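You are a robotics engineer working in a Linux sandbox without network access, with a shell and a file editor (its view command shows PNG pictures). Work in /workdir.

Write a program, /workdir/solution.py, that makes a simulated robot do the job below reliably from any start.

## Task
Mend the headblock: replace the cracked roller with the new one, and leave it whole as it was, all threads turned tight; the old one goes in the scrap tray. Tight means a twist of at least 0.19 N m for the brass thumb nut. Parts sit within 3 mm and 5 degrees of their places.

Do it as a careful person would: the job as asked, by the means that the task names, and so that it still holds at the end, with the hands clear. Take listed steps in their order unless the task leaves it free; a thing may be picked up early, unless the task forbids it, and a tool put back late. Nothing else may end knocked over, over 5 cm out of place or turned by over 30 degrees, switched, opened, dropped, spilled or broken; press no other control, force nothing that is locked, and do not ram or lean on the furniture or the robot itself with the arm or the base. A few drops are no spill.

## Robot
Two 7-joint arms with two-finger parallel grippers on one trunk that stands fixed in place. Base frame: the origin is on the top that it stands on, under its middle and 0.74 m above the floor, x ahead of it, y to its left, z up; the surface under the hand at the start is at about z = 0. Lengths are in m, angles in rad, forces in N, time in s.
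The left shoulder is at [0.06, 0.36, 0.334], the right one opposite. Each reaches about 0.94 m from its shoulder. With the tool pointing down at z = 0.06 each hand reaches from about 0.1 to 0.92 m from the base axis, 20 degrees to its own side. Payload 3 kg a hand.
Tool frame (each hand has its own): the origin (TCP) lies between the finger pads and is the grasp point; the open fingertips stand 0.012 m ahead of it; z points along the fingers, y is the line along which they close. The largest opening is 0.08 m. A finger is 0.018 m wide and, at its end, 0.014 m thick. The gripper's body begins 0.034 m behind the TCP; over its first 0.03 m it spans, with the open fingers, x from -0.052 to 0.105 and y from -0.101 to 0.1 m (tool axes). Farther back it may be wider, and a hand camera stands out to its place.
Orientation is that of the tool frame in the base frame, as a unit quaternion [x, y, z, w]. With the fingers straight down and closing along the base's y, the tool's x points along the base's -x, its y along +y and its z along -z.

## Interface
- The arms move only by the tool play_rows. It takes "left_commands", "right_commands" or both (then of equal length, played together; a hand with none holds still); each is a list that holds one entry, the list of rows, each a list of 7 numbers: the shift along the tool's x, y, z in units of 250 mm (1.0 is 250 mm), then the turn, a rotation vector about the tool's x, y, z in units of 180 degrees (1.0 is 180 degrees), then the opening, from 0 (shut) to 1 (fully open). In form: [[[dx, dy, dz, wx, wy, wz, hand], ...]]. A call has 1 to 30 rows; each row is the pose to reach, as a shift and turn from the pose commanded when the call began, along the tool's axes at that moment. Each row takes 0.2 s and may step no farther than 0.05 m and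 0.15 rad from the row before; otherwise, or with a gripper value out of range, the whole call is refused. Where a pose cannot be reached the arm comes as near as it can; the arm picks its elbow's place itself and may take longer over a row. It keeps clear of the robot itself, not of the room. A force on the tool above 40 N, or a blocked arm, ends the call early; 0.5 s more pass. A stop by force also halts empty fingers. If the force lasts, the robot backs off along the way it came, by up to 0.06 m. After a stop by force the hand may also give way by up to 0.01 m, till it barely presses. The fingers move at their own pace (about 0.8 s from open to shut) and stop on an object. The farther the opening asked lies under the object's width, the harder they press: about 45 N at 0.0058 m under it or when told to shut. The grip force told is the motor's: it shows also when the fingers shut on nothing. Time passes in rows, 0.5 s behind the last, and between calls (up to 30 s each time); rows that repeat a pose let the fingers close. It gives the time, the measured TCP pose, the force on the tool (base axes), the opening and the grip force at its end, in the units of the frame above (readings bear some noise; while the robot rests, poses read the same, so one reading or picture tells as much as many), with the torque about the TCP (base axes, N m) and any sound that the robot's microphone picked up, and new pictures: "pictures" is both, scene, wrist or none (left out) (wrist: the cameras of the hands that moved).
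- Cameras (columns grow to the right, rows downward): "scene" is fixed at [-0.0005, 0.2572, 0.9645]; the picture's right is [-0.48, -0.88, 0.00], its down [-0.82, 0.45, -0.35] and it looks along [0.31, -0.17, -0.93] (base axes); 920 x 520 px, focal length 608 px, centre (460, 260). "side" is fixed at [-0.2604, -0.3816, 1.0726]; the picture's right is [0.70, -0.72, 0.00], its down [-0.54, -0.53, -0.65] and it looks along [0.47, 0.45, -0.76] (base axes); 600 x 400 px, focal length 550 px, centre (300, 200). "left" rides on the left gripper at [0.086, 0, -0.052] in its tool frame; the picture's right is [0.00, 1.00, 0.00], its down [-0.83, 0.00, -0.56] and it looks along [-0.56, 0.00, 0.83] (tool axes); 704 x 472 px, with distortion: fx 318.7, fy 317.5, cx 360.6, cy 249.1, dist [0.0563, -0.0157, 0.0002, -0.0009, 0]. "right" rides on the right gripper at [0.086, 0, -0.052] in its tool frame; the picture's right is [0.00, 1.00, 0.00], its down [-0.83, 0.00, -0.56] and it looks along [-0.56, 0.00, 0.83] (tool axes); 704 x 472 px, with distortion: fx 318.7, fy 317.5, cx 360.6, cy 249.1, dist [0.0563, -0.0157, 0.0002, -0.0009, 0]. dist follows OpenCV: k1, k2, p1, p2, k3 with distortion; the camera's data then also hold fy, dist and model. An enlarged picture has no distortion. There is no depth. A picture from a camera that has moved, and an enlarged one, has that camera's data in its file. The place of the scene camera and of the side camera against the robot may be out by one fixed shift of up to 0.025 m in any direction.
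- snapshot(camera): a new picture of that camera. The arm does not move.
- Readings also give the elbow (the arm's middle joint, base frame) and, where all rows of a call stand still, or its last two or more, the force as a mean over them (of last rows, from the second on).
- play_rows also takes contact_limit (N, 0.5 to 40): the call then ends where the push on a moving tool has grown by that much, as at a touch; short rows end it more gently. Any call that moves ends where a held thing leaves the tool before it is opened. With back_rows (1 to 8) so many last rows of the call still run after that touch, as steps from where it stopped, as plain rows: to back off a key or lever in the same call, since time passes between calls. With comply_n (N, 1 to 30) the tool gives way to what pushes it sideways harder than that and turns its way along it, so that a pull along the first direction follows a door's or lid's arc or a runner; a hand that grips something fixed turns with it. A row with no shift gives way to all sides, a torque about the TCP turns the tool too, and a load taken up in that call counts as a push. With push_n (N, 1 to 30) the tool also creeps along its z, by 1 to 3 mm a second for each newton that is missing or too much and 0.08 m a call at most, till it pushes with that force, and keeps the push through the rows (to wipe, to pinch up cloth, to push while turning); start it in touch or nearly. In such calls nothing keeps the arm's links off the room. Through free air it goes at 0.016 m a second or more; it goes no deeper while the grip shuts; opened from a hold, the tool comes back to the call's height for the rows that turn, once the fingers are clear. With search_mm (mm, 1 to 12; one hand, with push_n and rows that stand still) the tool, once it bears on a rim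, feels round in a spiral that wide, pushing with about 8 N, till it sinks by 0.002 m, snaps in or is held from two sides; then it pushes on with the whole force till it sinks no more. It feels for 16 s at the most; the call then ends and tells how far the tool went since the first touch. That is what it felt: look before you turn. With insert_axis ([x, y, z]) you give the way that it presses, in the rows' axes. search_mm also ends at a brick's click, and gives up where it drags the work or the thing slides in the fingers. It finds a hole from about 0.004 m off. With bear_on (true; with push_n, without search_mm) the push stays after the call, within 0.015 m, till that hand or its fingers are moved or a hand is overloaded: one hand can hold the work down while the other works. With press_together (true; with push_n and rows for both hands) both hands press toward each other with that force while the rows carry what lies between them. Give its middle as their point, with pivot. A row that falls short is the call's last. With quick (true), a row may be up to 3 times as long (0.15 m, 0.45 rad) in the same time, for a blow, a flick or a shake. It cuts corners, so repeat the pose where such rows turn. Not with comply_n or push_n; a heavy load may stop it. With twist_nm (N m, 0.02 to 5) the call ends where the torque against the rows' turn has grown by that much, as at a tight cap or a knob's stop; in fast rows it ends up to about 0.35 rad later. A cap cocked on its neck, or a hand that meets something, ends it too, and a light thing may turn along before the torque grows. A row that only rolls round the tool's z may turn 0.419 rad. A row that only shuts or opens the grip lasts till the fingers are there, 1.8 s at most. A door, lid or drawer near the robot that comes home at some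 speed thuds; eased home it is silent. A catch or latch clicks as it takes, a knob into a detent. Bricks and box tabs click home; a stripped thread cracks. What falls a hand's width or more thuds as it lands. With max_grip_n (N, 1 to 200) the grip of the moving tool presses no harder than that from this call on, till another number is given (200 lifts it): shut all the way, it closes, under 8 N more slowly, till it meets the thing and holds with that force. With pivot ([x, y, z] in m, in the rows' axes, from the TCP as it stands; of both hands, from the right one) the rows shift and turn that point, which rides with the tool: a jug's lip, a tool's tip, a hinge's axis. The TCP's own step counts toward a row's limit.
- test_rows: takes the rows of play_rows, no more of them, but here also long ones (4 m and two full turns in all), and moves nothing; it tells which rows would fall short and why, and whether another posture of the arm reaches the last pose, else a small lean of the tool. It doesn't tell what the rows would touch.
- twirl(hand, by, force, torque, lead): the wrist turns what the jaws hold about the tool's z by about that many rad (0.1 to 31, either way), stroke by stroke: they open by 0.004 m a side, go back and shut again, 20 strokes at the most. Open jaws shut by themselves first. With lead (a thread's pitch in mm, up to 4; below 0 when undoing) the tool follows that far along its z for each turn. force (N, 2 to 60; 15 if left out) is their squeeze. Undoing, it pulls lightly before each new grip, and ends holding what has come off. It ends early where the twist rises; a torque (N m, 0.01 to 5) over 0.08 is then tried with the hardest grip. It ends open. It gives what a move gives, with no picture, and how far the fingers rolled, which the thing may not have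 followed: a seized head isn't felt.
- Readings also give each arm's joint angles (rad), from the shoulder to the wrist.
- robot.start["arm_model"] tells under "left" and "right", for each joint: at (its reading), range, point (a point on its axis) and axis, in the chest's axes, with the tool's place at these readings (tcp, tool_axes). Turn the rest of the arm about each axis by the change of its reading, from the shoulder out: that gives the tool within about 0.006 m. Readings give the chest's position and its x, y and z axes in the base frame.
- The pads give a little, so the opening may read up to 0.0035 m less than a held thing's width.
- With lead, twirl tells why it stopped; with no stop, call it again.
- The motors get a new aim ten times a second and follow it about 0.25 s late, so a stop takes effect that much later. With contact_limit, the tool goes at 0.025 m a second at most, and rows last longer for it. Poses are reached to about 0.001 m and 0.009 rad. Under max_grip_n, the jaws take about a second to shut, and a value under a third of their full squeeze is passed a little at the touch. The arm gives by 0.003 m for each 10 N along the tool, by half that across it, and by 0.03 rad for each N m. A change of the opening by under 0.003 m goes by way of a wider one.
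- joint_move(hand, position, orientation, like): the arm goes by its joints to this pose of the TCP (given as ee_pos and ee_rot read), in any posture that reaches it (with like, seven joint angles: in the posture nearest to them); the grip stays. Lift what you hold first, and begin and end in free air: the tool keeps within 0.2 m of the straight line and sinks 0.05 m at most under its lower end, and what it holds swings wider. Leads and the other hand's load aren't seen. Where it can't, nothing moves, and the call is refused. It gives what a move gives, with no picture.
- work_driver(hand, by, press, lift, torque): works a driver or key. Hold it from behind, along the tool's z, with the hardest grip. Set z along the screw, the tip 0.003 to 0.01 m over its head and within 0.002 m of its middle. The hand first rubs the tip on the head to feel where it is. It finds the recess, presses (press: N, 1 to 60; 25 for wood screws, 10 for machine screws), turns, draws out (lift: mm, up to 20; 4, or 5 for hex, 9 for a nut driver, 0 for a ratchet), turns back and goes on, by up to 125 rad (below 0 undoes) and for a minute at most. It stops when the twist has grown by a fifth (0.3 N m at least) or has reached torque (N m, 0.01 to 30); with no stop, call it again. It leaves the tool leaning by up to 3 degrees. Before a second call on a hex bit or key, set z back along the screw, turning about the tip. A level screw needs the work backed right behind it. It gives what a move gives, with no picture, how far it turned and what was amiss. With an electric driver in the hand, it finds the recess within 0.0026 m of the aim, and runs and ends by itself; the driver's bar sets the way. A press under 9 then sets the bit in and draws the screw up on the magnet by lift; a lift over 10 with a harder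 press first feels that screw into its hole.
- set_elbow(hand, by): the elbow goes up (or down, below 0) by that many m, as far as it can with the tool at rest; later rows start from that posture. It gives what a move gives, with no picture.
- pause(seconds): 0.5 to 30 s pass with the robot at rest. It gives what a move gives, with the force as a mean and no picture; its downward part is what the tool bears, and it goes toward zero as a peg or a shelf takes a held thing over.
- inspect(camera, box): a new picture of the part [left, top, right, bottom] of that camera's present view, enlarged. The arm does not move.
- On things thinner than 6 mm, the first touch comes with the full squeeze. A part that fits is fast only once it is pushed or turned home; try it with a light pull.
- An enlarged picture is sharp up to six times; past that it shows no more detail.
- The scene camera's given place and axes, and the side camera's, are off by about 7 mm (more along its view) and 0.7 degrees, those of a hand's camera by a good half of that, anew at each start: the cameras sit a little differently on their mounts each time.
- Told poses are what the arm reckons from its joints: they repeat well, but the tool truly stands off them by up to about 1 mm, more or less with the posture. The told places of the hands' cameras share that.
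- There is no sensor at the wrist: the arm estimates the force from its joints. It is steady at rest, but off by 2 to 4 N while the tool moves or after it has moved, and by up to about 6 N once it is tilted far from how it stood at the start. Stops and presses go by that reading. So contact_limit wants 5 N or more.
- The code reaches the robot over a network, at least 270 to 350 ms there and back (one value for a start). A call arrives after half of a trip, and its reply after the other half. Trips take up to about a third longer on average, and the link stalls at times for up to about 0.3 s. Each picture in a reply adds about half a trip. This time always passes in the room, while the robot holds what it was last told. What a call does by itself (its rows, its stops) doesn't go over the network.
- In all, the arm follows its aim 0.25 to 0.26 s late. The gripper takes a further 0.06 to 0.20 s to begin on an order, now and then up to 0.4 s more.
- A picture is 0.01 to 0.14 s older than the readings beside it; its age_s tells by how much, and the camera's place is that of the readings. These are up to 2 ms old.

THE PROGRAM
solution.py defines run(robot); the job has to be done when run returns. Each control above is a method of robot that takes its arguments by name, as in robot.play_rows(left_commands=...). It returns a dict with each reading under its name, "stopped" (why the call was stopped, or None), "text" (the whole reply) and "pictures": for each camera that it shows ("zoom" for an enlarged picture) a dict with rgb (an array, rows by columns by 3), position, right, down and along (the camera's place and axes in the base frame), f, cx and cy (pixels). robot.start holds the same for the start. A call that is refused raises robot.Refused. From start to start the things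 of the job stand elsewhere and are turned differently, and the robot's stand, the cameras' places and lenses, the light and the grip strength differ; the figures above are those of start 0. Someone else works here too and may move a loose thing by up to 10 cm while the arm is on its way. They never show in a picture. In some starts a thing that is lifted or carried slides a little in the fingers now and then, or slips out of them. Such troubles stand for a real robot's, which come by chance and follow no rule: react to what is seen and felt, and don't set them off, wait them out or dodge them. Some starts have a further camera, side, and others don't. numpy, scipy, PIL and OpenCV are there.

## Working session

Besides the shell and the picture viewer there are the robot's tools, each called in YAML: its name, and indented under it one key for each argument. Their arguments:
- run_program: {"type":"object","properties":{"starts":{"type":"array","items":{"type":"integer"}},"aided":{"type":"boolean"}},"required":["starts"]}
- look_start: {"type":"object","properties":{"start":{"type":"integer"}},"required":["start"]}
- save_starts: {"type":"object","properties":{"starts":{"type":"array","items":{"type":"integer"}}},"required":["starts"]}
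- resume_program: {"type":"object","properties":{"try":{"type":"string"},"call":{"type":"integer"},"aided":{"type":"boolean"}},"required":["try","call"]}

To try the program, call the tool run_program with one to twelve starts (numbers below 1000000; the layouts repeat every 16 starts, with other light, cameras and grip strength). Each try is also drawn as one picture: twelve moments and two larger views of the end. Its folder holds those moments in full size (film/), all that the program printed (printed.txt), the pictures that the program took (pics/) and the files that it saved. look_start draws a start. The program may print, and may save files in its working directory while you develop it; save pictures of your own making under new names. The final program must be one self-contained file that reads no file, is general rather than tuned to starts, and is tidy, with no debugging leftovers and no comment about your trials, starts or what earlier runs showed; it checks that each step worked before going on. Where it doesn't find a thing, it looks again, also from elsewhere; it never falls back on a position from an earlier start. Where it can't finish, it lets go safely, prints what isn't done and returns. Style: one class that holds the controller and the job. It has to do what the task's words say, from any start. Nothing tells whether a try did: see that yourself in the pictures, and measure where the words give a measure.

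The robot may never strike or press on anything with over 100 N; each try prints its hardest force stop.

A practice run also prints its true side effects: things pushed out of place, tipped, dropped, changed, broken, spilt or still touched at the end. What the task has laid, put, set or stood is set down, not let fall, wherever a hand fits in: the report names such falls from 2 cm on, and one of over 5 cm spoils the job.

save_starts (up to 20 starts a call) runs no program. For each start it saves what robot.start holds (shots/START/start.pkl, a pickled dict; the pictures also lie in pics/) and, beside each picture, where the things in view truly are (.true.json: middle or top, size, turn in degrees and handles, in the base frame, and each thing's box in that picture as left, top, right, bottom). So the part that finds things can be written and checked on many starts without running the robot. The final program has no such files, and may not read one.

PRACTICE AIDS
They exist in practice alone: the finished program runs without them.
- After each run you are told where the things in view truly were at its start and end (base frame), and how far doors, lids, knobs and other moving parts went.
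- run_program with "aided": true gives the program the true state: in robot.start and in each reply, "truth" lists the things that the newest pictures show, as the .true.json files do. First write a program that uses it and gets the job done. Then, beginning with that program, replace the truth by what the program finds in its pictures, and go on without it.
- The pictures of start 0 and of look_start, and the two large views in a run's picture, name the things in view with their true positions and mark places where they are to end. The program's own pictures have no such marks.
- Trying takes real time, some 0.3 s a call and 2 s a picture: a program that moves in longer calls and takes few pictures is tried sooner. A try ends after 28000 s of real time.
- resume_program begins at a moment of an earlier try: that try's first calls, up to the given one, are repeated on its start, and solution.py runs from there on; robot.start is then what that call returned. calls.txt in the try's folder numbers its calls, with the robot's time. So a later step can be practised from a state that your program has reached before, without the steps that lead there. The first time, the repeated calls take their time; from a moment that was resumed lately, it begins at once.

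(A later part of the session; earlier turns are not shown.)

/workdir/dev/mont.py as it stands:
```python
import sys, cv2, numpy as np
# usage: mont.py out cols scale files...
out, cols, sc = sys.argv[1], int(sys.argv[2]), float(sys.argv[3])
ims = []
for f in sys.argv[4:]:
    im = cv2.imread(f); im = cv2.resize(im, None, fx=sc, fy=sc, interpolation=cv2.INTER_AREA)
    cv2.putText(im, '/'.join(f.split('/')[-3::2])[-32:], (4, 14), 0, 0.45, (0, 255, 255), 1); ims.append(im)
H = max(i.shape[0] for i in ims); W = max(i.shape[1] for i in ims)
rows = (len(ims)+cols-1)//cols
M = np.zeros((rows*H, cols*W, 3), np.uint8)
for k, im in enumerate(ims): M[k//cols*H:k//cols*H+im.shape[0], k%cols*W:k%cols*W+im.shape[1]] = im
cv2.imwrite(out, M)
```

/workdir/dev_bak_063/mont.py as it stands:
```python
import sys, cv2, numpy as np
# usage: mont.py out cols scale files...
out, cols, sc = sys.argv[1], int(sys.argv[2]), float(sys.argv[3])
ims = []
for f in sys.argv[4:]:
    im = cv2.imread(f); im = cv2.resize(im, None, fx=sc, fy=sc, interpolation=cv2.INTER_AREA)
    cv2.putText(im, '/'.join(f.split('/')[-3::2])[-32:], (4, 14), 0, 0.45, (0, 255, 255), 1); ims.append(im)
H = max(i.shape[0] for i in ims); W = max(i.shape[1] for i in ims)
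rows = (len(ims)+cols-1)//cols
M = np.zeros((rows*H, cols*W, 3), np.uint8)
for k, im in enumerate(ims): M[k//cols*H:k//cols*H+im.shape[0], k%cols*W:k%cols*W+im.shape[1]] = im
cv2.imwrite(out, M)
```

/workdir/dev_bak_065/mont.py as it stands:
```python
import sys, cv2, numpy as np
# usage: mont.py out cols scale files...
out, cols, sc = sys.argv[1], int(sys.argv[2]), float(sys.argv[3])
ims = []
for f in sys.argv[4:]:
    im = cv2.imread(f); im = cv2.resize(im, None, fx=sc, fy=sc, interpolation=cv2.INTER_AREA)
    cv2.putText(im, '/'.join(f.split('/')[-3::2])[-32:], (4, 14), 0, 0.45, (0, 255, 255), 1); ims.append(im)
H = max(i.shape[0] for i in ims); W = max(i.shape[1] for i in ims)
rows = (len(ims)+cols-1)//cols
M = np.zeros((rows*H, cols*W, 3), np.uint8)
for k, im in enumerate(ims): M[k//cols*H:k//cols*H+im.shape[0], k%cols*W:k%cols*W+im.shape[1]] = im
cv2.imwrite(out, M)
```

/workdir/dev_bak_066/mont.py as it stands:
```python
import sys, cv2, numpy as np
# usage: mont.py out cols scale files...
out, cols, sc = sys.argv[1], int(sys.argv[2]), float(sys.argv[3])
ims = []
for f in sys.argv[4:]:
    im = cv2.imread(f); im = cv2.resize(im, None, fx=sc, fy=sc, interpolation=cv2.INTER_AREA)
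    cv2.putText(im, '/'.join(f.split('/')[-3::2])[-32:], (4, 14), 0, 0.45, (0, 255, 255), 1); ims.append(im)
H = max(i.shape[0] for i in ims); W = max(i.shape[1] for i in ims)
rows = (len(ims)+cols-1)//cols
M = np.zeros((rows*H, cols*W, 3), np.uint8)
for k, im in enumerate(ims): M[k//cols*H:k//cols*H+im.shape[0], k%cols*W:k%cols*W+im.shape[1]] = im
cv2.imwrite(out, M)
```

run_program:
  starts: [304,305,306,307,308,309,310,311,312,313,314,315]

```text
start 304: the program ran to its end; ended at 1033 s after 454 calls; force stops 0; side effects: none; picture: runs/066_start304/film.png
truly, at the start (base frame, m): headblock middle [0.311, 0.155, 0.035], turned -96.0 degrees; new roller middle [0.209, 0.159, 0.01], turned -91.0 degrees; head cover middle [0.311, 0.155, 0.053], turned -96.0 degrees; brass thumb nut middle [0.319, 0.233, 0.065], turned -96.0 degrees; brass thumb nut middle [0.303, 0.078, 0.065], turned -96.0 degrees; cracked roller middle [0.296, 0.121, 0.034], turned -96.0 degrees; scrap tray top [0.183, -0.045, 0.004], turned -176.0 degrees; headblock leaflet middle [0.501, 0.133, 0.133], turned -88.0 degrees; green tile block middle [0.51, 0.46, 0.048], turned 89.0 degrees; step two key middle [0.435, 0.789, 0.123], slid to -0.0 (shut 0.0, open 0.003); step one key middle [0.393, 0.789, 0.123], slid to -0.0 (shut 0.0, open 0.003); step three key middle [0.477, 0.789, 0.123], slid to -0.0 (shut 0.0, open 0.003); step four key middle [0.519, 0.789, 0.123], slid to -0.0 (shut 0.0, open 0.003); green tour shirt middle [0.293, 0.591, 0.032], its own corners (two of the hem, then the upper outer ends) [[0.214, 0.587, 0.001], [0.286, 0.595, 0.001], [0.342, 0.493, 0.001], [0.238, 0.668, 0.001]], the middle of its top edge [0.377, 0.569, 0.005], 20%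 lying open; step five key middle [0.561, 0.789, 0.123], slid to -0.0 (shut 0.0, open 0.003); step six key middle [0.603, 0.789, 0.123], slid to -0.0 (shut 0.0, open 0.003)
truly, at the end (base frame, m): headblock middle [0.312, 0.155, 0.035], turned -95.0 degrees; new roller middle [0.297, 0.12, 0.034], turned -149.0 degrees; head cover middle [0.313, 0.156, 0.052], turned -95.0 degrees; brass thumb nut middle [0.319, 0.233, 0.065], turned -173.0 degrees; brass thumb nut middle [0.305, 0.077, 0.065], turned -117.0 degrees; cracked roller middle [0.182, -0.043, 0.014], turned -115.0 degrees; scrap tray top [0.182, -0.045, 0.004], turned -176.0 degrees; scrap tray middle [0.182, -0.045, 0.014], turned -176.0 degrees; headblock leaflet middle [0.501, 0.133, 0.133], turned -88.0 degrees; red tour shirt middle [0.287, -0.369, 0.032], its own corners (two of the hem, then the upper outer ends) [[0.366, -0.365, 0.001], [0.294, -0.373, 0.001], [0.238, -0.271, 0.001], [0.342, -0.446, 0.001]], the middle of its top edge [0.203, -0.347, 0.005], 20% lying open; green spares tray middle [0.22, 0.361, 0.006], turned -78.0 degrees; green tile block middle [0.51, 0.46, 0.048], turned 89.0 degrees; step five key middle [0.561, 0.789, 0.123], slid to -0.0 (shut 0.0, open 0.003)
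truly, parts that move: step two key slides from 0 (shut) to 3 (open) mm: -0 at the start, -0 to -0 on the way, -0 at the end; step one key slides from 0 (shut) to 3 (open) mm: -0 at the start, -0 to -0 on the way, -0 at the end; step three key slides from 0 (shut) to 3 (open) mm: -0 at the start, -0 to -0 on the way, -0 at the end; step four key slides from 0 (shut) to 3 (open) mm: -0 at the start, -0 to -0 on the way, -0 at the end; step five key slides from 0 (shut) to 3 (open) mm: -0 at the start, -0 to -0 on the way, -0 at the end; step six key slides from 0 (shut) to 3 (open) mm: -0 at the start, -0 to -0 on the way, -0 at the end
The nut bears a twist of 0.39 N m.
The nut bears a twist of 0.41 N m.
The headblock is mended.

start 305: the program ran to its end; ended at 1002 s after 407 calls; force stops 0; side effects: none; picture: runs/066_start305/film.png
truly, at the start (base frame, m): headblock middle [0.308, 0.093, 0.035], turned -122.0 degrees; new roller middle [0.303, 0.262, 0.01], turned -50.0 degrees; head cover middle [0.308, 0.093, 0.053], turned -122.0 degrees; brass thumb nut middle [0.35, 0.159, 0.065], turned -122.0 degrees; brass thumb nut middle [0.267, 0.027, 0.065], turned -122.0 degrees; cracked roller middle [0.279, 0.069, 0.034], turned -122.0 degrees; scrap tray top [0.308, -0.149, 0.004], turned -90.0 degrees; green tile block middle [0.56, 0.46, 0.048], turned 89.0 degrees; headblock leaflet middle [0.544, 0.193, 0.133], turned -97.0 degrees; green spares tray middle [0.304, 0.376, 0.006], turned -94.0 degrees; green tour shirt middle [0.343, 0.591, 0.032], its own corners (two of the hem, then the upper outer ends) [[0.264, 0.587, 0.001], [0.336, 0.595, 0.001], [0.392, 0.493, 0.001], [0.288, 0.668, 0.001]], the middle of its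 top edge [0.427, 0.569, 0.005], 20% lying open
truly, at the end (base frame, m): headblock middle [0.309, 0.093, 0.035], turned -122.0 degrees; new roller middle [0.279, 0.069, 0.034], turned -18.0 degrees; head cover middle [0.309, 0.093, 0.052], turned -122.0 degrees; brass thumb nut middle [0.35, 0.159, 0.065], turned -129.0 degrees; brass thumb nut middle [0.267, 0.027, 0.065], turned -62.0 degrees; cracked roller middle [0.31, -0.148, 0.014], turned 154.0 degrees; scrap tray top [0.308, -0.149, 0.004], turned -90.0 degrees; scrap tray middle [0.308, -0.149, 0.014], turned -90.0 degrees; red tour shirt middle [0.337, -0.369, 0.032], its own corners (two of the hem, then the upper outer ends) [[0.416, -0.365, 0.001], [0.344, -0.373, 0.001], [0.288, -0.271, 0.001], [0.392, -0.446, 0.001]], the middle of its top edge [0.253, -0.347, 0.005], 20% lying open; red pedal lead middle [0.305, -0.491, -0.009]; yellow pedal lead middle [0.305, -0.507, -0.009]; green pedal lead middle [0.305, -0.523, -0.009]; headblock leaflet middle [0.544, 0.193, 0.133], turned -97.0 degrees; blue pedal lead middle [0.305, -0.54, -0.009]; green tile block middle [0.56, 0.46, 0.048], turned 89.0 degrees
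The nut bears a twist of 0.34 N m.
The nut bears a twist of 0.34 N m.
The headblock is mended.

start 306: the program ran to its end; ended at 1012 s after 442 calls; force stops 0; side effects: none; picture: runs/066_start306/film.png
truly, at the start (base frame, m): headblock middle [0.366, 0.168, 0.035], turned -88.0 degrees; new roller middle [0.256, 0.208, 0.01], turned -175.0 degrees; head cover middle [0.366, 0.168, 0.053], turned -88.0 degrees; brass thumb nut middle [0.363, 0.246, 0.065], turned -88.0 degrees; brass thumb nut middle [0.369, 0.09, 0.065], turned -88.0 degrees; cracked roller middle [0.355, 0.131, 0.034], turned -88.0 degrees; scrap tray top [0.288, -0.103, 0.004], turned 72.0 degrees; headblock leaflet middle [0.538, 0.107, 0.133], turned -90.0 degrees; green spares tray middle [0.296, 0.38, 0.006], turned -82.0 degrees; green tile block middle [0.56, 0.46, 0.048], turned 89.0 degrees; green tour shirt middle [0.343, 0.591, 0.032], its own corners (two of the hem, then the upper outer ends) [[0.264, 0.587, 0.001], [0.336, 0.595, 0.001], [0.392, 0.493, 0.001], [0.288, 0.668, 0.001]], the middle of its top edge [0.427, 0.569, 0.005], 20% lying open; plectrum tin middle [0.14, 0.5, 0.008], turned -87.0 degrees; scrap tray middle [0.288, -0.103, 0.014], turned 72.0 degrees
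truly, at the end (base frame, m): headblock middle [0.366, 0.166, 0.035], turned -88.0 degrees; new roller middle [0.355, 0.13, 0.034], turned 149.0 degrees; head cover middle [0.366, 0.166, 0.052], turned -88.0 degrees; brass thumb nut middle [0.364, 0.244, 0.065], turned -50.0 degrees; brass thumb nut middle [0.369, 0.088, 0.065], turned -90.0 degrees; cracked roller middle [0.29, -0.102, 0.014], turned -114.0 degrees; scrap tray top [0.288, -0.103, 0.004], turned 72.0 degrees; scrap tray middle [0.288, -0.103, 0.014], turned 72.0 degrees; red tour shirt middle [0.337, -0.369, 0.032], its own corners (two of the hem, then the upper outer ends) [[0.416, -0.365, 0.001], [0.344, -0.373, 0.001], [0.288, -0.271, 0.001], [0.392, -0.446, 0.001]], the middle of its top edge [0.253, -0.347, 0.005], 20% lying open; headblock leaflet middle [0.538, 0.107, 0.133], turned -90.0 degrees; red pedal lead middle [0.305, -0.491, -0.009]; green tile block middle [0.56, 0.46, 0.048], turned 89.0 degrees; yellow pedal lead middle [0.305, -0.507, -0.009]
truly, parts that move: step five key slides from 0 (shut) to 3 (open) mm: -0 at the start, -0 to -0 on the way, -0 at the end
The nut bears a twist of 0.35 N m.
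do up the second nut: the nut slipped out of the fingers.
The nut bears a twist of 0.36 N m.
The headblock is mended.

start 307: the program ran to its end; ended at 1049 s after 451 calls; force stops 0; side effects: none; picture: runs/066_start307/film.png
truly, at the start (base frame, m): headblock middle [0.236, 0.025, 0.035], turned -87.0 degrees; new roller middle [0.066, 0.143, 0.01], turned 16.0 degrees; head cover middle [0.236, 0.025, 0.053], turned -87.0 degrees; brass thumb nut middle [0.232, 0.103, 0.065], turned -87.0 degrees; brass thumb nut middle [0.241, -0.053, 0.065], turned -87.0 degrees; cracked roller middle [0.226, -0.012, 0.034], turned -87.0 degrees; scrap tray top [0.236, -0.183, 0.004], turned -84.0 degrees; green tile block middle [0.56, 0.36, 0.048], turned 89.0 degrees; headblock leaflet middle [0.482, -0.008, 0.133], turned -79.0 degrees; green spares tray middle [0.27, 0.26, 0.006], turned -90.0 degrees; red tour shirt middle [0.337, -0.469, 0.032], its own corners (two of the hem, then the upper outer ends) [[0.416, -0.465, 0.001], [0.344, -0.473, 0.001], [0.288, -0.371, 0.001], [0.392, -0.546, 0.001]], the middle of its top edge [0.253, -0.447, 0.005], 20% lying open; scrap tray middle [0.236, -0.183, 0.014], turned -84.0 degrees; green tour shirt middle [0.343, 0.491, 0.032], its own corners (two of the hem, then the upper outer ends) [[0.264, 0.487, 0.001], [0.336, 0.495, 0.001], [0.392, 0.393, 0.001], [0.288, 0.568, 0.001]], the middle of its top edge [0.427, 0.469, 0.005], 20% lying open
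truly, at the end (base frame, m): headblock middle [0.237, 0.026, 0.035], turned -87.0 degrees; new roller middle [0.226, -0.011, 0.034], turned -35.0 degrees; head cover middle [0.237, 0.026, 0.052], turned -86.0 degrees; brass thumb nut middle [0.232, 0.104, 0.065], turned -55.0 degrees; brass thumb nut middle [0.241, -0.052, 0.065], turned -136.0 degrees; cracked roller middle [0.237, -0.182, 0.014], turned -85.0 degrees; scrap tray top [0.236, -0.183, 0.004], turned -84.0 degrees; scrap tray middle [0.236, -0.183, 0.014], turned -84.0 degrees; headblock leaflet middle [0.482, -0.008, 0.133], turned -79.0 degrees; red tour shirt middle [0.337, -0.469, 0.032], its own corners (two of the hem, then the upper outer ends) [[0.416, -0.465, 0.001], [0.344, -0.473, 0.001], [0.288, -0.371, 0.001], [0.392, -0.546, 0.001]], the middle of its top edge [0.253, -0.447, 0.005], 20% lying open
truly, parts that move: step four key slides from 0 (shut) to 3 (open) mm: -0 at the start, -0 to -0 on the way, -0 at the end; step three key slides from 0 (shut) to 3 (open) mm: -0 at the start, -0 to -0 on the way, -0 at the end; step two key slides from 0 (shut) to 3 (open) mm: -0 at the start, -0 to -0 on the way, -0 at the end; step one key slides from 0 (shut) to 3 (open) mm: -0 at the start, -0 to -0 on the way, -0 at the end; step eight key slides from 0 (shut) to 3 (open) mm: -0 at the start, -0 to -0 on the way, -0 at the end; drum machine voice knob turns from 0 (shut) to 120 (open) degrees: 0 at the start, 0 to 0 on the way, 0 at the end; step five key slides from 0 (shut) to 3 (open) mm: -0 at the start, -0 to -0 on the way, -0 at the end; step six key slides from 0 (shut) to 3 (open) mm: -0 at the start, -0 to -0 on the way, -0 at the end
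The nut bears a twist of 0.37 N m.
The nut bears a twist of 0.37 N m.
The headblock is mended.

start 308: the program ran to its end; ended at 1111 s after 480 calls; force stops 0; side effects: none; picture: runs/066_start308/film.png
truly, at the start (base frame, m): headblock middle [0.337, -0.009, 0.035], turned -89.0 degrees; new roller middle [0.235, 0.133, 0.01], turned -106.0 degrees; head cover middle [0.337, -0.009, 0.053], turned -89.0 degrees; brass thumb nut middle [0.337, 0.069, 0.065], turned -89.0 degrees; brass thumb nut middle [0.338, -0.087, 0.065], turned -89.0 degrees; cracked roller middle [0.326, -0.045, 0.034], turned -89.0 degrees; scrap tray top [0.147, -0.086, 0.004], turned -61.0 degrees; green tile block middle [0.56, 0.36, 0.048], turned 89.0 degrees; headblock leaflet middle [0.543, -0.045, 0.133], turned -86.0 degrees; red tour shirt middle [0.337, -0.469, 0.032], its own corners (two of the hem, then the upper outer ends) [[0.416, -0.465, 0.001], [0.344, -0.473, 0.001], [0.288, -0.371, 0.001], [0.392, -0.546, 0.001]], the middle of its top edge [0.253, -0.447, 0.005], 20% lying open; red pedal plug middle [0.593, -0.59, -0.005], turned 92.0 degrees; yellow pedal plug middle [0.593, -0.607, -0.005], turned -125.0 degrees; green spares tray middle [0.326, 0.263, 0.006], turned -107.0 degrees; green pedal plug middle [0.593, -0.623, -0.005], turned -105.0 degrees; blue pedal plug middle [0.593, -0.64, -0.005], turned 102.0 degrees
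truly, at the end (base frame, m): headblock middle [0.336, -0.009, 0.035], turned -90.0 degrees; new roller middle [0.324, -0.045, 0.034], turned -141.0 degrees; head cover middle [0.336, -0.01, 0.052], turned -90.0 degrees; brass thumb nut middle [0.336, 0.069, 0.065], turned -56.0 degrees; brass thumb nut middle [0.337, -0.087, 0.065], turned 167.0 degrees; cracked roller middle [0.149, -0.086, 0.014], turned 103.0 degrees; scrap tray top [0.147, -0.086, 0.004], turned -61.0 degrees; scrap tray middle [0.147, -0.086, 0.014], turned -61.0 degrees; green spares tray middle [0.326, 0.263, 0.006], turned -107.0 degrees; headblock leaflet middle [0.543, -0.045, 0.133], turned -86.0 degrees
truly, parts that move: step four key slides from 0 (shut) to 3 (open) mm: -0 at the start, -0 to -0 on the way, -0 at the end; step three key slides from 0 (shut) to 3 (open) mm: -0 at the start, -0 to -0 on the way, -0 at the end; step two key slides from 0 (shut) to 3 (open) mm: -0 at the start, -0 to -0 on the way, -0 at the end; step five key slides from 0 (shut) to 3 (open) mm: -0 at the start, -0 to -0 on the way, -0 at the end; step six key slides from 0 (shut) to 3 (open) mm: -0 at the start, -0 to -0 on the way, -0 at the end; step one key slides from 0 (shut) to 3 (open) mm: -0 at the start, -0 to -0 on the way, -0 at the end
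The nut bears a twist of 0.35 N m.
do up the second nut: the nut slipped out of the fingers.
The nut bears a twist of 0.47 N m.
The headblock is mended.

start 309: the program ran to its end; ended at 967 s after 410 calls; force stops 0; side effects: none; picture: runs/066_start309/film.png
truly, at the start (base frame, m): headblock middle [0.216, 0.125, 0.035], turned -92.0 degrees; new roller middle [0.228, 0.34, 0.014], turned 18.0 degrees; head cover middle [0.216, 0.125, 0.053], turned -92.0 degrees; brass thumb nut middle [0.218, 0.203, 0.065], turned -92.0 degrees; brass thumb nut middle [0.214, 0.047, 0.065], turned -92.0 degrees; cracked roller middle [0.203, 0.089, 0.034], turned -92.0 degrees; scrap tray top [0.229, -0.088, 0.004], turned -65.0 degrees; green tour shirt middle [0.343, 0.591, 0.032], its own corners (two of the hem, then the upper outer ends) [[0.264, 0.587, 0.001], [0.336, 0.595, 0.001], [0.392, 0.493, 0.001], [0.288, 0.668, 0.001]], the middle of its top edge [0.427, 0.569, 0.005], 20% lying open; headblock leaflet middle [0.463, 0.12, 0.133], turned -84.0 degrees; fifth c synthesiser key middle [0.275, 0.795, 0.124], turned to -0.0 degrees (shut 0.0, open 4.0); fourth b synthesiser key middle [0.252, 0.789, 0.124], turned to -0.0 degrees (shut 0.0, open 4.0); fourth a synthesiser key middle [0.227, 0.781, 0.123], turned to -0.0 degrees (shut 0.0, open 4.0); green tile block middle [0.56, 0.46, 0.048], turned 89.0 degrees; plectrum tin middle [0.14, 0.5, 0.008], turned -87.0 degrees; green spares tray middle [0.265, 0.34, 0.006], turned -90.0 degrees; fourth g synthesiser key middle [0.204, 0.781, 0.123], turned to -0.0 degrees (shut 0.0, open 4.0)
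truly, at the end (base frame, m): headblock middle [0.216, 0.124, 0.035], turned -92.0 degrees; new roller middle [0.203, 0.088, 0.034], turned -19.0 degrees; head cover middle [0.217, 0.123, 0.052], turned -92.0 degrees; brass thumb nut middle [0.218, 0.202, 0.065], turned -55.0 degrees; brass thumb nut middle [0.214, 0.046, 0.065], turned -86.0 degrees; cracked roller middle [0.228, -0.086, 0.014], turned 5.0 degrees; scrap tray top [0.229, -0.088, 0.004], turned -65.0 degrees; scrap tray middle [0.229, -0.088, 0.014], turned -65.0 degrees; headblock leaflet middle [0.463, 0.12, 0.133], turned -84.0 degrees; red tour shirt middle [0.337, -0.369, 0.032], its own corners (two of the hem, then the upper outer ends) [[0.416, -0.365, 0.001], [0.344, -0.373, 0.001], [0.288, -0.271, 0.001], [0.392, -0.446, 0.001]], the middle of its top edge [0.253, -0.347, 0.005], 20% lying open; green tile block middle [0.56, 0.46, 0.048], turned 89.0 degrees; step four key middle [0.569, 0.789, 0.123], slid to -0.0 (shut 0.0, open 0.003)
truly, parts that move: fifth c synthesiser key turns from 0 (shut) to 4 (open) degrees: -0 at the start, -0 to -0 on the way, -0 at the end; fourth b synthesiser key turns from 0 (shut) to 4 (open) degrees: -0 at the start, -0 to -0 on the way, -0 at the end; fourth a synthesiser key turns from 0 (shut) to 4 (open) degrees: -0 at the start, -0 to -0 on the way, -0 at the end; fourth g synthesiser key turns from 0 (shut) to 4 (open) degrees: -0 at the start, -0 to -0 on the way, -0 at the end; step one key slides from 0 (shut) to 3 (open) mm: -0 at the start, -0 to -0 on the way, -0 at the end; fourth f synthesiser key turns from 0 (shut) to 4 (open) degrees: -0 at the start, -0 to -0 on the way, -0 at the end; step two key slides from 0 (shut) to 3 (open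) mm: -0 at the start, -0 to -0 on the way, -0 at the end; step four key slides from 0 (shut) to 3 (open) mm: -0 at the start, -0 to -0 on the way, -0 at the end
The nut bears a twist of 0.35 N m.
The nut bears a twist of 0.37 N m.
The headblock is mended.

start 310: the program ran to its end; ended at 1124 s after 479 calls; force stops 0; side effects: none; picture: runs/066_start310/film.png
truly, at the start (base frame, m): headblock middle [0.165, 0.107, 0.035], turned -70.0 degrees; new roller middle [0.288, 0.086, 0.01], turned 168.0 degrees; head cover middle [0.165, 0.107, 0.053], turned -70.0 degrees; brass thumb nut middle [0.138, 0.18, 0.065], turned -70.0 degrees; brass thumb nut middle [0.191, 0.033, 0.065], turned -70.0 degrees; cracked roller middle [0.166, 0.069, 0.034], turned -70.0 degrees; scrap tray top [0.285, -0.171, 0.004], turned -78.0 degrees; headblock leaflet middle [0.533, 0.051, 0.133], turned -110.0 degrees; green tile block middle [0.56, 0.41, 0.048], turned 89.0 degrees; green tour shirt middle [0.343, 0.541, 0.032], its own corners (two of the hem, then the upper outer ends) [[0.264, 0.537, 0.001], [0.336, 0.545, 0.001], [0.392, 0.443, 0.001], [0.288, 0.618, 0.001]], the middle of its top edge [0.427, 0.519, 0.005], 20% lying open; step two key middle [0.485, 0.739, 0.123], slid to -0.0 (shut 0.0, open 0.003); step one key middle [0.443, 0.739, 0.123], slid to -0.0 (shut 0.0, open 0.003); step three key middle [0.527, 0.739, 0.123], slid to -0.0 (shut 0.0, open 0.003); step four key middle [0.569, 0.739, 0.123], slid to -0.0 (shut 0.0, open 0.003); step five key middle [0.611, 0.739, 0.123], slid to -0.0 (shut 0.0, open 0.003); scrap tray middle [0.285, -0.171, 0.014], turned -78.0 degrees
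truly, at the end (base frame, m): headblock middle [0.165, 0.106, 0.035], turned -71.0 degrees; new roller middle [0.165, 0.068, 0.034], turned 110.0 degrees; head cover middle [0.165, 0.107, 0.052], turned -71.0 degrees; brass thumb nut middle [0.14, 0.18, 0.065], turned 165.0 degrees; brass thumb nut middle [0.191, 0.032, 0.065], turned -79.0 degrees; cracked roller middle [0.288, -0.172, 0.014], turned -54.0 degrees; scrap tray top [0.285, -0.171, 0.004], turned -78.0 degrees; scrap tray middle [0.285, -0.171, 0.014], turned -78.0 degrees; red tour shirt middle [0.337, -0.419, 0.032], its own corners (two of the hem, then the upper outer ends) [[0.416, -0.415, 0.001], [0.344, -0.423, 0.001], [0.288, -0.321, 0.001], [0.392, -0.496, 0.001]], the middle of its top edge [0.253, -0.397, 0.005], 20% lying open; headblock leaflet middle [0.533, 0.051, 0.133], turned -110.0 degrees; step four key middle [0.569, 0.739, 0.123], slid to -0.0 (shut 0.0, open 0.003); step five key middle [0.611, 0.739, 0.123], slid to -0.0 (shut 0.0, open 0.003); step three key middle [0.527, 0.739, 0.123], slid to -0.0 (shut 0.0, open 0.003); step six key middle [0.653, 0.739, 0.123], slid to -0.0 (shut 0.0, open 0.003); step two key middle [0.485, 0.739, 0.123], slid to -0.0 (shut 0.0, open 0.003); step seven key middle [0.695, 0.739, 0.123], slid to -0.0 (shut 0.0, open 0.003)
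truly, parts that move: step two key slides from 0 (shut) to 3 (open) mm: -0 at the start, -0 to -0 on the way, -0 at the end; step one key slides from 0 (shut) to 3 (open) mm: -0 at the start, -0 to -0 on the way, -0 at the end; step three key slides from 0 (shut) to 3 (open) mm: -0 at the start, -0 to -0 on the way, -0 at the end; step four key slides from 0 (shut) to 3 (open) mm: -0 at the start, -0 to -0 on the way, -0 at the end; step five key slides from 0 (shut) to 3 (open) mm: -0 at the start, -0 to -0 on the way, -0 at the end; step six key slides from 0 (shut) to 3 (open) mm: -0 at the start, -0 to -0 on the way, -0 at the end; step seven key slides from 0 (shut) to 3 (open) mm: -0 at the start, -0 to -0 on the way, -0 at the end
The nut bears a twist of 0.35 N m.
The nut bears a twist of 0.34 N m.
The headblock is mended.

start 311: the program ran to its end; ended at 1323 s after 584 calls; force stops 0; side effects: none; picture: runs/066_start311/film.png
truly, at the start (base frame, m): headblock middle [0.165, 0.152, 0.035], turned -85.0 degrees; new roller middle [0.357, 0.175, 0.01], turned -49.0 degrees; head cover middle [0.165, 0.152, 0.053], turned -85.0 degrees; brass thumb nut middle [0.158, 0.23, 0.065], turned -85.0 degrees; brass thumb nut middle [0.172, 0.074, 0.065], turned -85.0 degrees; cracked roller middle [0.156, 0.115, 0.034], turned -85.0 degrees; scrap tray top [0.32, -0.002, 0.004], turned 0.0 degrees; headblock leaflet middle [0.541, 0.1, 0.133], turned -98.0 degrees; step one key middle [0.443, 0.789, 0.123], slid to -0.0 (shut 0.0, open 0.003); green tour shirt middle [0.343, 0.591, 0.032], its own corners (two of the hem, then the upper outer ends) [[0.264, 0.587, 0.001], [0.336, 0.595, 0.001], [0.392, 0.493, 0.001], [0.288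, 0.668, 0.001]], the middle of its top edge [0.427, 0.569, 0.005], 20% lying open; step two key middle [0.485, 0.789, 0.123], slid to -0.0 (shut 0.0, open 0.003); step three key middle [0.527, 0.789, 0.123], slid to -0.0 (shut 0.0, open 0.003); green tile block middle [0.56, 0.46, 0.048], turned 89.0 degrees; step four key middle [0.569, 0.789, 0.123], slid to -0.0 (shut 0.0, open 0.003); fifth c synthesiser key middle [0.275, 0.795, 0.124], turned to -0.0 degrees (shut 0.0, open 4.0); fourth b synthesiser key middle [0.253, 0.789, 0.124], turned to -0.0 degrees (shut 0.0, open 4.0)
truly, at the end (base frame, m): headblock middle [0.165, 0.153, 0.035], turned -85.0 degrees; new roller middle [0.156, 0.117, 0.034], turned -85.0 degrees; head cover middle [0.164, 0.154, 0.052], turned -85.0 degrees; brass thumb nut middle [0.158, 0.231, 0.065], turned -179.0 degrees; brass thumb nut middle [0.171, 0.076, 0.065], turned -136.0 degrees; cracked roller middle [0.321, 0.0, 0.014], turned -116.0 degrees; scrap tray top [0.319, -0.002, 0.004], turned 0.0 degrees; scrap tray middle [0.319, -0.002, 0.014], turned 0.0 degrees; headblock leaflet middle [0.541, 0.1, 0.133], turned -98.0 degrees; red tour shirt middle [0.337, -0.369, 0.032], its own corners (two of the hem, then the upper outer ends) [[0.416, -0.365, 0.001], [0.344, -0.373, 0.001], [0.288, -0.271, 0.001], [0.392, -0.446, 0.001]], the middle of its top edge [0.253, -0.347, 0.005], 20% lying open; green spares tray middle [0.318, 0.375, 0.006], turned -88.0 degrees; green tile block middle [0.56, 0.46, 0.048], turned 89.0 degrees; step four key middle [0.569, 0.789, 0.123], slid to -0.0 (shut 0.0, open 0.003); step five key middle [0.611, 0.789, 0.123], slid to -0.0 (shut 0.0, open 0.003)
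truly, parts that move: step one key slides from 0 (shut) to 3 (open) mm: -0 at the start, -0 to -0 on the way, -0 at the end; step two key slides from 0 (shut) to 3 (open) mm: -0 at the start, -0 to -0 on the way, -0 at the end; step three key slides from 0 (shut) to 3 (open) mm: -0 at the start, -0 to -0 on the way, -0 at the end; step four key slides from 0 (shut) to 3 (open) mm: -0 at the start, -0 to -0 on the way, -0 at the end; fifth c synthesiser key turns from 0 (shut) to 4 (open) degrees: -0 at the start, -0 to -0 on the way, -0 at the end; fourth b synthesiser key turns from 0 (shut) to 4 (open) degrees: -0 at the start, -0 to -0 on the way, -0 at the end; step five key slides from 0 (shut) to 3 (open) mm: -0 at the start, -0 to -0 on the way, -0 at the end
The nut bears a twist of 0.34 N m.
The nut bears a twist of 0.41 N m.
The headblock is mended.

start 312: the program ran to its end; ended at 1079 s after 485 calls; force stops 0; side effects: none; picture: runs/066_start312/film.png
truly, at the start (base frame, m): headblock middle [0.211, 0.114, 0.035], turned -103.0 degrees; new roller middle [0.362, 0.259, 0.01], turned 106.0 degrees; head cover middle [0.211, 0.114, 0.053], turned -103.0 degrees; brass thumb nut middle [0.229, 0.19, 0.065], turned -103.0 degrees; brass thumb nut middle [0.193, 0.038, 0.065], turned -103.0 degrees; cracked roller middle [0.191, 0.082, 0.034], turned -103.0 degrees; scrap tray top [0.29, -0.085, 0.004], turned -99.0 degrees; headblock leaflet middle [0.557, 0.076, 0.133], turned -100.0 degrees; green tile block middle [0.56, 0.46, 0.048], turned 89.0 degrees; scrap tray middle [0.29, -0.085, 0.014], turned -99.0 degrees; green tour shirt middle [0.343, 0.591, 0.032], its own corners (two of the hem, then the upper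 outer ends) [[0.264, 0.587, 0.001], [0.336, 0.595, 0.001], [0.392, 0.493, 0.001], [0.288, 0.668, 0.001]], the middle of its top edge [0.427, 0.569, 0.005], 20% lying open; step one key middle [0.443, 0.789, 0.123], slid to -0.0 (shut 0.0, open 0.003); step two key middle [0.485, 0.789, 0.123], slid to -0.0 (shut 0.0, open 0.003); step three key middle [0.527, 0.789, 0.123], slid to -0.0 (shut 0.0, open 0.003); step four key middle [0.569, 0.789, 0.123], slid to -0.0 (shut 0.0, open 0.003); step five key middle [0.611, 0.789, 0.123], slid to -0.0 (shut 0.0, open 0.003)
truly, at the end (base frame, m): headblock middle [0.212, 0.112, 0.035], turned -103.0 degrees; new roller middle [0.192, 0.08, 0.034], turned 93.0 degrees; head cover middle [0.211, 0.113, 0.052], turned -103.0 degrees; brass thumb nut middle [0.229, 0.188, 0.065], turned -83.0 degrees; brass thumb nut middle [0.194, 0.036, 0.065], turned -164.0 degrees; cracked roller middle [0.291, -0.084, 0.014], turned -26.0 degrees; scrap tray top [0.29, -0.085, 0.004], turned -99.0 degrees; scrap tray middle [0.29, -0.085, 0.014], turned -99.0 degrees; red tour shirt middle [0.337, -0.369, 0.032], its own corners (two of the hem, then the upper outer ends) [[0.416, -0.365, 0.001], [0.344, -0.373, 0.001], [0.288, -0.271, 0.001], [0.392, -0.446, 0.001]], the middle of its top edge [0.253, -0.347, 0.005], 20% lying open; headblock leaflet middle [0.557, 0.076, 0.133], turned -100.0 degrees; green tile block middle [0.56, 0.46, 0.048], turned 89.0 degrees; red pedal lead middle [0.305, -0.491, -0.009]; step four key middle [0.569, 0.789, 0.123], slid to -0.0 (shut 0.0, open 0.003)
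truly, parts that move: step one key slides from 0 (shut) to 3 (open) mm: -0 at the start, -0 to -0 on the way, -0 at the end; step two key slides from 0 (shut) to 3 (open) mm: -0 at the start, -0 to -0 on the way, -0 at the end; step three key slides from 0 (shut) to 3 (open) mm: -0 at the start, -0 to -0 on the way, -0 at the end; step four key slides from 0 (shut) to 3 (open) mm: -0 at the start, -0 to -0 on the way, -0 at the end; step five key slides from 0 (shut) to 3 (open) mm: -0 at the start, -0 to -0 on the way, -0 at the end
The nut bears a twist of 0.36 N m.
The nut bears a twist of 0.34 N m.
The headblock is mended.

start 313: the program ran to its end; ended at 1213 s after 549 calls; force stops 0; side effects: none; picture: runs/066_start313/film.png
truly, at the start (base frame, m): headblock middle [0.164, 0.01, 0.035], turned -73.0 degrees; new roller middle [0.145, 0.182, 0.01], turned -7.0 degrees; head cover middle [0.164, 0.01, 0.053], turned -73.0 degrees; brass thumb nut middle [0.141, 0.085, 0.065], turned -73.0 degrees; brass thumb nut middle [0.186, -0.064, 0.065], turned -73.0 degrees; cracked roller middle [0.162, -0.028, 0.034], turned -73.0 degrees; scrap tray top [0.325, -0.205, 0.004], turned -84.0 degrees; headblock leaflet middle [0.547, -0.083, 0.133], turned -78.0 degrees; green tile block middle [0.56, 0.36, 0.048], turned 89.0 degrees; green spares tray middle [0.295, 0.221, 0.006], turned -93.0 degrees; green tour shirt middle [0.343, 0.491, 0.032], its own corners (two of the hem, then the upper outer ends) [[0.264, 0.487, 0.001], [0.336, 0.495, 0.001], [0.392, 0.393, 0.001], [0.288, 0.568, 0.001]], the middle of its top edge [0.427, 0.469, 0.005], 20% lying open; scrap tray middle [0.325, -0.205, 0.014], turned -84.0 degrees
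truly, at the end (base frame, m): headblock middle [0.164, 0.01, 0.035], turned -73.0 degrees; new roller middle [0.163, -0.028, 0.034], turned 24.0 degrees; head cover middle [0.164, 0.01, 0.052], turned -73.0 degrees; brass thumb nut middle [0.142, 0.084, 0.065], turned 167.0 degrees; brass thumb nut middle [0.186, -0.065, 0.065], turned -27.0 degrees; cracked roller middle [0.328, -0.204, 0.014], turned -85.0 degrees; scrap tray top [0.325, -0.205, 0.004], turned -84.0 degrees; scrap tray middle [0.325, -0.205, 0.014], turned -84.0 degrees; headblock leaflet middle [0.547, -0.083, 0.133], turned -78.0 degrees; red tour shirt middle [0.337, -0.469, 0.032], its own corners (two of the hem, then the upper outer ends) [[0.416, -0.465, 0.001], [0.344, -0.473, 0.001], [0.288, -0.371, 0.001], [0.392, -0.546, 0.001]], the middle of its top edge [0.253, -0.447, 0.005], 20% lying open; red pedal lead middle [0.305, -0.591, -0.009]; yellow pedal lead middle [0.305, -0.607, -0.009]
truly, parts that move: step seven key slides from 0 (shut) to 3 (open) mm: -0 at the start, -0 to -0 on the way, -0 at the end; step eight key slides from 0 (shut) to 3 (open) mm: -0 at the start, -0 to -0 on the way, -0 at the end; step four key slides from 0 (shut) to 3 (open) mm: -0 at the start, -0 to -0 on the way, -0 at the end; step five key slides from 0 (shut) to 3 (open) mm: -0 at the start, -0 to -0 on the way, -0 at the end; step three key slides from 0 (shut) to 3 (open) mm: -0 at the start, -0 to -0 on the way, -0 at the end; step two key slides from 0 (shut) to 3 (open) mm: -0 at the start, -0 to -0 on the way, -0 at the end; step one key slides from 0 (shut) to 3 (open) mm: -0 at the start, -0 to -0 on the way, -0 at the end; drum machine tempo knob turns from 0 (shut) to 270 (open) degrees: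 135 at the start, 135 to 135 on the way, 135 at the end
take off the second nut: the nut slipped out of the fingers.
The nut bears a twist of 0.43 N m.
The nut bears a twist of 0.34 N m.
The headblock is mended.

start 314: the program ran to its end; ended at 1090 s after 496 calls; force stops 0; side effects: none; picture: runs/066_start314/film.png
truly, at the start (base frame, m): headblock middle [0.215, 0.032, 0.035], turned -118.0 degrees; new roller middle [0.262, 0.188, 0.01], turned 5.0 degrees; head cover middle [0.215, 0.032, 0.053], turned -118.0 degrees; brass thumb nut middle [0.252, 0.101, 0.065], turned -118.0 degrees; brass thumb nut middle [0.179, -0.037, 0.065], turned -118.0 degrees; cracked roller middle [0.188, 0.005, 0.034], turned -118.0 degrees; scrap tray top [0.283, -0.187, 0.004], turned -76.0 degrees; headblock leaflet middle [0.459, 0.142, 0.133], turned -80.0 degrees; green tile block middle [0.51, 0.41, 0.048], turned 89.0 degrees; scrap tray middle [0.283, -0.187, 0.014], turned -76.0 degrees; green spares tray middle [0.23, 0.307, 0.006], turned -108.0 degrees
truly, at the end (base frame, m): headblock middle [0.216, 0.031, 0.035], turned -118.0 degrees; new roller middle [0.189, 0.005, 0.034], turned 89.0 degrees; head cover middle [0.216, 0.032, 0.052], turned -118.0 degrees; brass thumb nut middle [0.253, 0.1, 0.065], turned -129.0 degrees; brass thumb nut middle [0.179, -0.038, 0.065], turned 117.0 degrees; cracked roller middle [0.284, -0.186, 0.014], turned -93.0 degrees; scrap tray top [0.283, -0.188, 0.004], turned -76.0 degrees; scrap tray middle [0.283, -0.188, 0.014], turned -76.0 degrees; red tour shirt middle [0.287, -0.419, 0.032], its own corners (two of the hem, then the upper outer ends) [[0.366, -0.415, 0.001],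 [0.294, -0.423, 0.001], [0.238, -0.321, 0.001], [0.342, -0.496, 0.001]], the middle of its top edge [0.203, -0.397, 0.005], 20% lying open; headblock leaflet middle [0.459, 0.142, 0.133], turned -80.0 degrees; red pedal lead middle [0.255, -0.541, -0.009]; yellow pedal lead middle [0.255, -0.557, -0.009]; green pedal lead middle [0.255, -0.573, -0.009]; blue pedal lead middle [0.255, -0.59, -0.009]
truly, parts that move: step five key slides from 0 (shut) to 3 (open) mm: -0 at the start, -0 to -0 on the way, -0 at the end; step six key slides from 0 (shut) to 3 (open) mm: -0 at the start, -0 to -0 on the way, -0 at the end; step four key slides from 0 (shut) to 3 (open) mm: -0 at the start, -0 to -0 on the way, -0 at the end; step seven key slides from 0 (shut) to 3 (open) mm: -0 at the start, -0 to -0 on the way, -0 at the end; step three key slides from 0 (shut) to 3 (open) mm: -0 at the start, -0 to -0 on the way, -0 at the end; step eight key slides from 0 (shut) to 3 (open) mm: -0 at the start, -0 to -0 on the way, -0 at the end; step two key slides from 0 (shut) to 3 (open) mm: -0 at the start, -0 to -0 on the way, -0 at the end
The nut bears a twist of 0.37 N m.
The nut bears a twist of 0.39 N m.
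The headblock is mended.

start 315: the program ran to its end; ended at 991 s after 422 calls; force stops 0; side effects: none; picture: runs/066_start315/film.png
truly, at the start (base frame, m): headblock middle [0.258, 0.101, 0.035], turned -130.0 degrees; new roller middle [0.235, 0.309, 0.014], turned -112.0 degrees; head cover middle [0.258, 0.101, 0.053], turned -130.0 degrees; brass thumb nut middle [0.308, 0.16, 0.065], turned -130.0 degrees; brass thumb nut middle [0.208, 0.041, 0.065], turned -130.0 degrees; cracked roller middle [0.226, 0.081, 0.034], turned -130.0 degrees; scrap tray top [0.254, -0.142, 0.004], turned -103.0 degrees; green tile block middle [0.56, 0.41, 0.048], turned 89.0 degrees; headblock leaflet middle [0.556, 0.144, 0.133], turned -76.0 degrees; green tour shirt middle [0.343, 0.541, 0.032], its own corners (two of the hem, then the upper outer ends) [[0.264, 0.537, 0.001], [0.336, 0.545, 0.001], [0.392, 0.443, 0.001], [0.288, 0.618, 0.001]], the middle of its top edge [0.427, 0.519, 0.005], 20% lying open; step two key middle [0.485, 0.739, 0.123], slid to -0.0 (shut 0.0, open 0.003); step three key middle [0.527, 0.739, 0.123], slid to -0.0 (shut 0.0, open 0.003); step one key middle [0.443, 0.739, 0.123], slid to -0.0 (shut 0.0, open 0.003); step four key middle [0.569, 0.739, 0.123], slid to -0.0 (shut 0.0, open 0.003); step five key middle [0.611, 0.739, 0.123], slid to -0.0 (shut 0.0, open 0.003); step six key middle [0.653, 0.739, 0.123], slid to -0.0 (shut 0.0, open 0.003)
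truly, at the end (base frame, m): headblock middle [0.258, 0.1, 0.035], turned -130.0 degrees; new roller middle [0.226, 0.08, 0.034], turned 173.0 degrees; head cover middle [0.259, 0.1, 0.052], turned -130.0 degrees; brass thumb nut middle [0.308, 0.159, 0.065], turned -163.0 degrees; brass thumb nut middle [0.208, 0.04, 0.065], turned 107.0 degrees; cracked roller middle [0.254, -0.142, 0.014], turned 156.0 degrees; scrap tray top [0.254, -0.142, 0.004], turned -103.0 degrees; scrap tray middle [0.254, -0.142, 0.014], turned -103.0 degrees; red tour shirt middle [0.337, -0.419, 0.032], its own corners (two of the hem, then the upper outer ends) [[0.416, -0.415, 0.001], [0.344, -0.423, 0.001], [0.288, -0.321, 0.001], [0.392, -0.496, 0.001]], the middle of its top edge [0.253, -0.397, 0.005], 20% lying open; step four key middle [0.569, 0.739, 0.123], slid to -0.0 (shut 0.0, open 0.003); step five key middle [0.611, 0.739, 0.123], slid to -0.0 (shut 0.0, open 0.003); step three key middle [0.527, 0.739, 0.123], slid to -0.0 (shut 0.0, open 0.003); step six key middle [0.653, 0.739, 0.123], slid to -0.0 (shut 0.0, open 0.003); step two key middle [0.485, 0.739, 0.123], slid to -0.0 (shut 0.0, open 0.003); step seven key middle [0.695, 0.739, 0.123], slid to -0.0 (shut 0.0, open 0.003); step one key middle [0.443, 0.739, 0.123], slid to -0.0 (shut 0.0, open 0.003)
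truly, parts that move: step two key slides from 0 (shut) to 3 (open) mm: -0 at the start, -0 to -0 on the way, -0 at the end; step three key slides from 0 (shut) to 3 (open) mm: -0 at the start, -0 to -0 on the way, -0 at the end; step one key slides from 0 (shut) to 3 (open) mm: -0 at the start, -0 to -0 on the way, -0 at the end; step four key slides from 0 (shut) to 3 (open) mm: -0 at the start, -0 to -0 on the way, -0 at the end; step five key slides from 0 (shut) to 3 (open) mm: -0 at the start, -0 to -0 on the way, -0 at the end; step six key slides from 0 (shut) to 3 (open) mm: -0 at the start, -0 to -0 on the way, -0 at the end; step seven key slides from 0 (shut) to 3 (open) mm: -0 at the start, -0 to -0 on the way, -0 at the end; fourth a synthesiser key turns from 0 (shut) to 4 (open) degrees: -0 at the start, -0 to -0 on the way, -0 at the end
The nut bears a twist of 0.41 N m.
The nut bears a twist of 0.49 N m.
The headblock is mended.
```

```bash
cd /workdir && cmp solution.py runs/066_start304/solution.py && echo "same file as run 066"; mkdir -p dev_bak_066 && cp dev/*.py dev_bak_066/ && cp solution.py dev_bak_066/solution_final.py
grep -c "# dev\|open(\|pickle\|truth" solution.py; grep -h "twist of" runs/066_*/printed.txt | awk '{print $7}' | sort -n | sed -n '1p;$p'; grep -v "twist of\|is mended" runs/066_*/printed.txt
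python3 - <<'E'
import numpy as np
# true end values as reported: block xy,yaw; roller; cover xy,yaw; nuts
R={304:((312,155,-95),(297,120),(313,156,-95),(319,233),(305,77)),305:((309,93,-122),(279,69),(309,93,-122),(350,159),(267,27)),
306:((366,166,-88),(355,130),(366,166,-88),(364,244),(369,88)),307:((237,26,-87),(226,-11),(237,26,-86),(232,104),(241,-52)),
308:((336,-9,-90),(324,-45),(336,-10,-90),(336,69),(337,-87)),309:((216,124,-92),(203,88),(217,123,-92),(218,202),(214,46)),
310:((165,106,-71),(165,68),(165,107,-71),(140,180),(191,32)),311:((165,153,-85),(156,117),(164,154,-85),(158,231),(171,76)),
312:((212,112,-103),(192,80),(211,113,-103),(229,188),(194,36)),313:((164,10,-73),(163,-28),(164,10,-73),(142,84),(186,-65)),
314:((216,31,-118),(189,5),(216,32,-118),(253,100),(179,-38)),315:((258,100,-130),(226,80),(259,100,-130),(308,159),(208,40))}
for s,(b,r,c,n1,n2) in R.items():
    a=np.radians(b[2]); M=np.array([[np.cos(a),-np.sin(a)],[np.sin(a),np.cos(a)]])
    off=lambda p,seat: np.linalg.norm((np.array(p[:2])-b[:2])@M-seat)
    print(s,'mm off: roller %.1f cover %.1f nuts %.1f %.1f'%(off(r,(36,-11)),off(c,(0,0)),off(n1,(-78,0)),off(n2,(78,0))),'cover turn',c[2]-b[2])
E
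ls runs/066_start304/film | tail -4; python3 dev/mont.py tmp/a.png 4 0.45 $(for d in runs/066_start*; do ls $d/pics/*.png | sort -V | tail -5 | head -1; done)
```

```text
same file as run 066
0
0.34
0.49
runs/066_start306/printed.txt:do up the second nut: the nut slipped out of the fingers.
runs/066_start308/printed.txt:do up the second nut: the nut slipped out of the fingers.
runs/066_start313/printed.txt:take off the second nut: the nut slipped out of the fingers.
304 mm off: roller 0.9 cover 1.4 nuts 0.4 0.4 cover turn 0
305 mm off: roller 1.7 cover 0.0 nuts 0.4 0.7 cover turn 0
306 mm off: roller 1.3 cover 0.0 nuts 0.7 0.3 cover turn 0
307 mm off: roller 2.0 cover 0.0 nuts 0.9 0.1 cover turn 1
308 mm off: roller 1.0 cover 1.0 nuts 0.0 1.0 cover turn 0
309 mm off: roller 0.9 cover 1.4 nuts 0.7 0.7 cover turn 0
310 mm off: roller 1.4 cover 1.0 nuts 0.5 0.7 cover turn 0
311 mm off: roller 1.4 cover 1.4 nuts 0.4 1.1 cover turn 0
312 mm off: roller 1.3 cover 1.4 nuts 0.5 0.5 cover turn 0
313 mm off: roller 1.1 cover 0.0 nuts 1.0 0.9 cover turn 0
314 mm off: roller 0.7 cover 1.0 nuts 0.4 0.4 cover turn 0
315 mm off: roller 0.7 cover 1.0 nuts 0.8 0.3 cover turn 0
08_645s.png
09_762s.png
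10_896s.png
11_1033s.png
```

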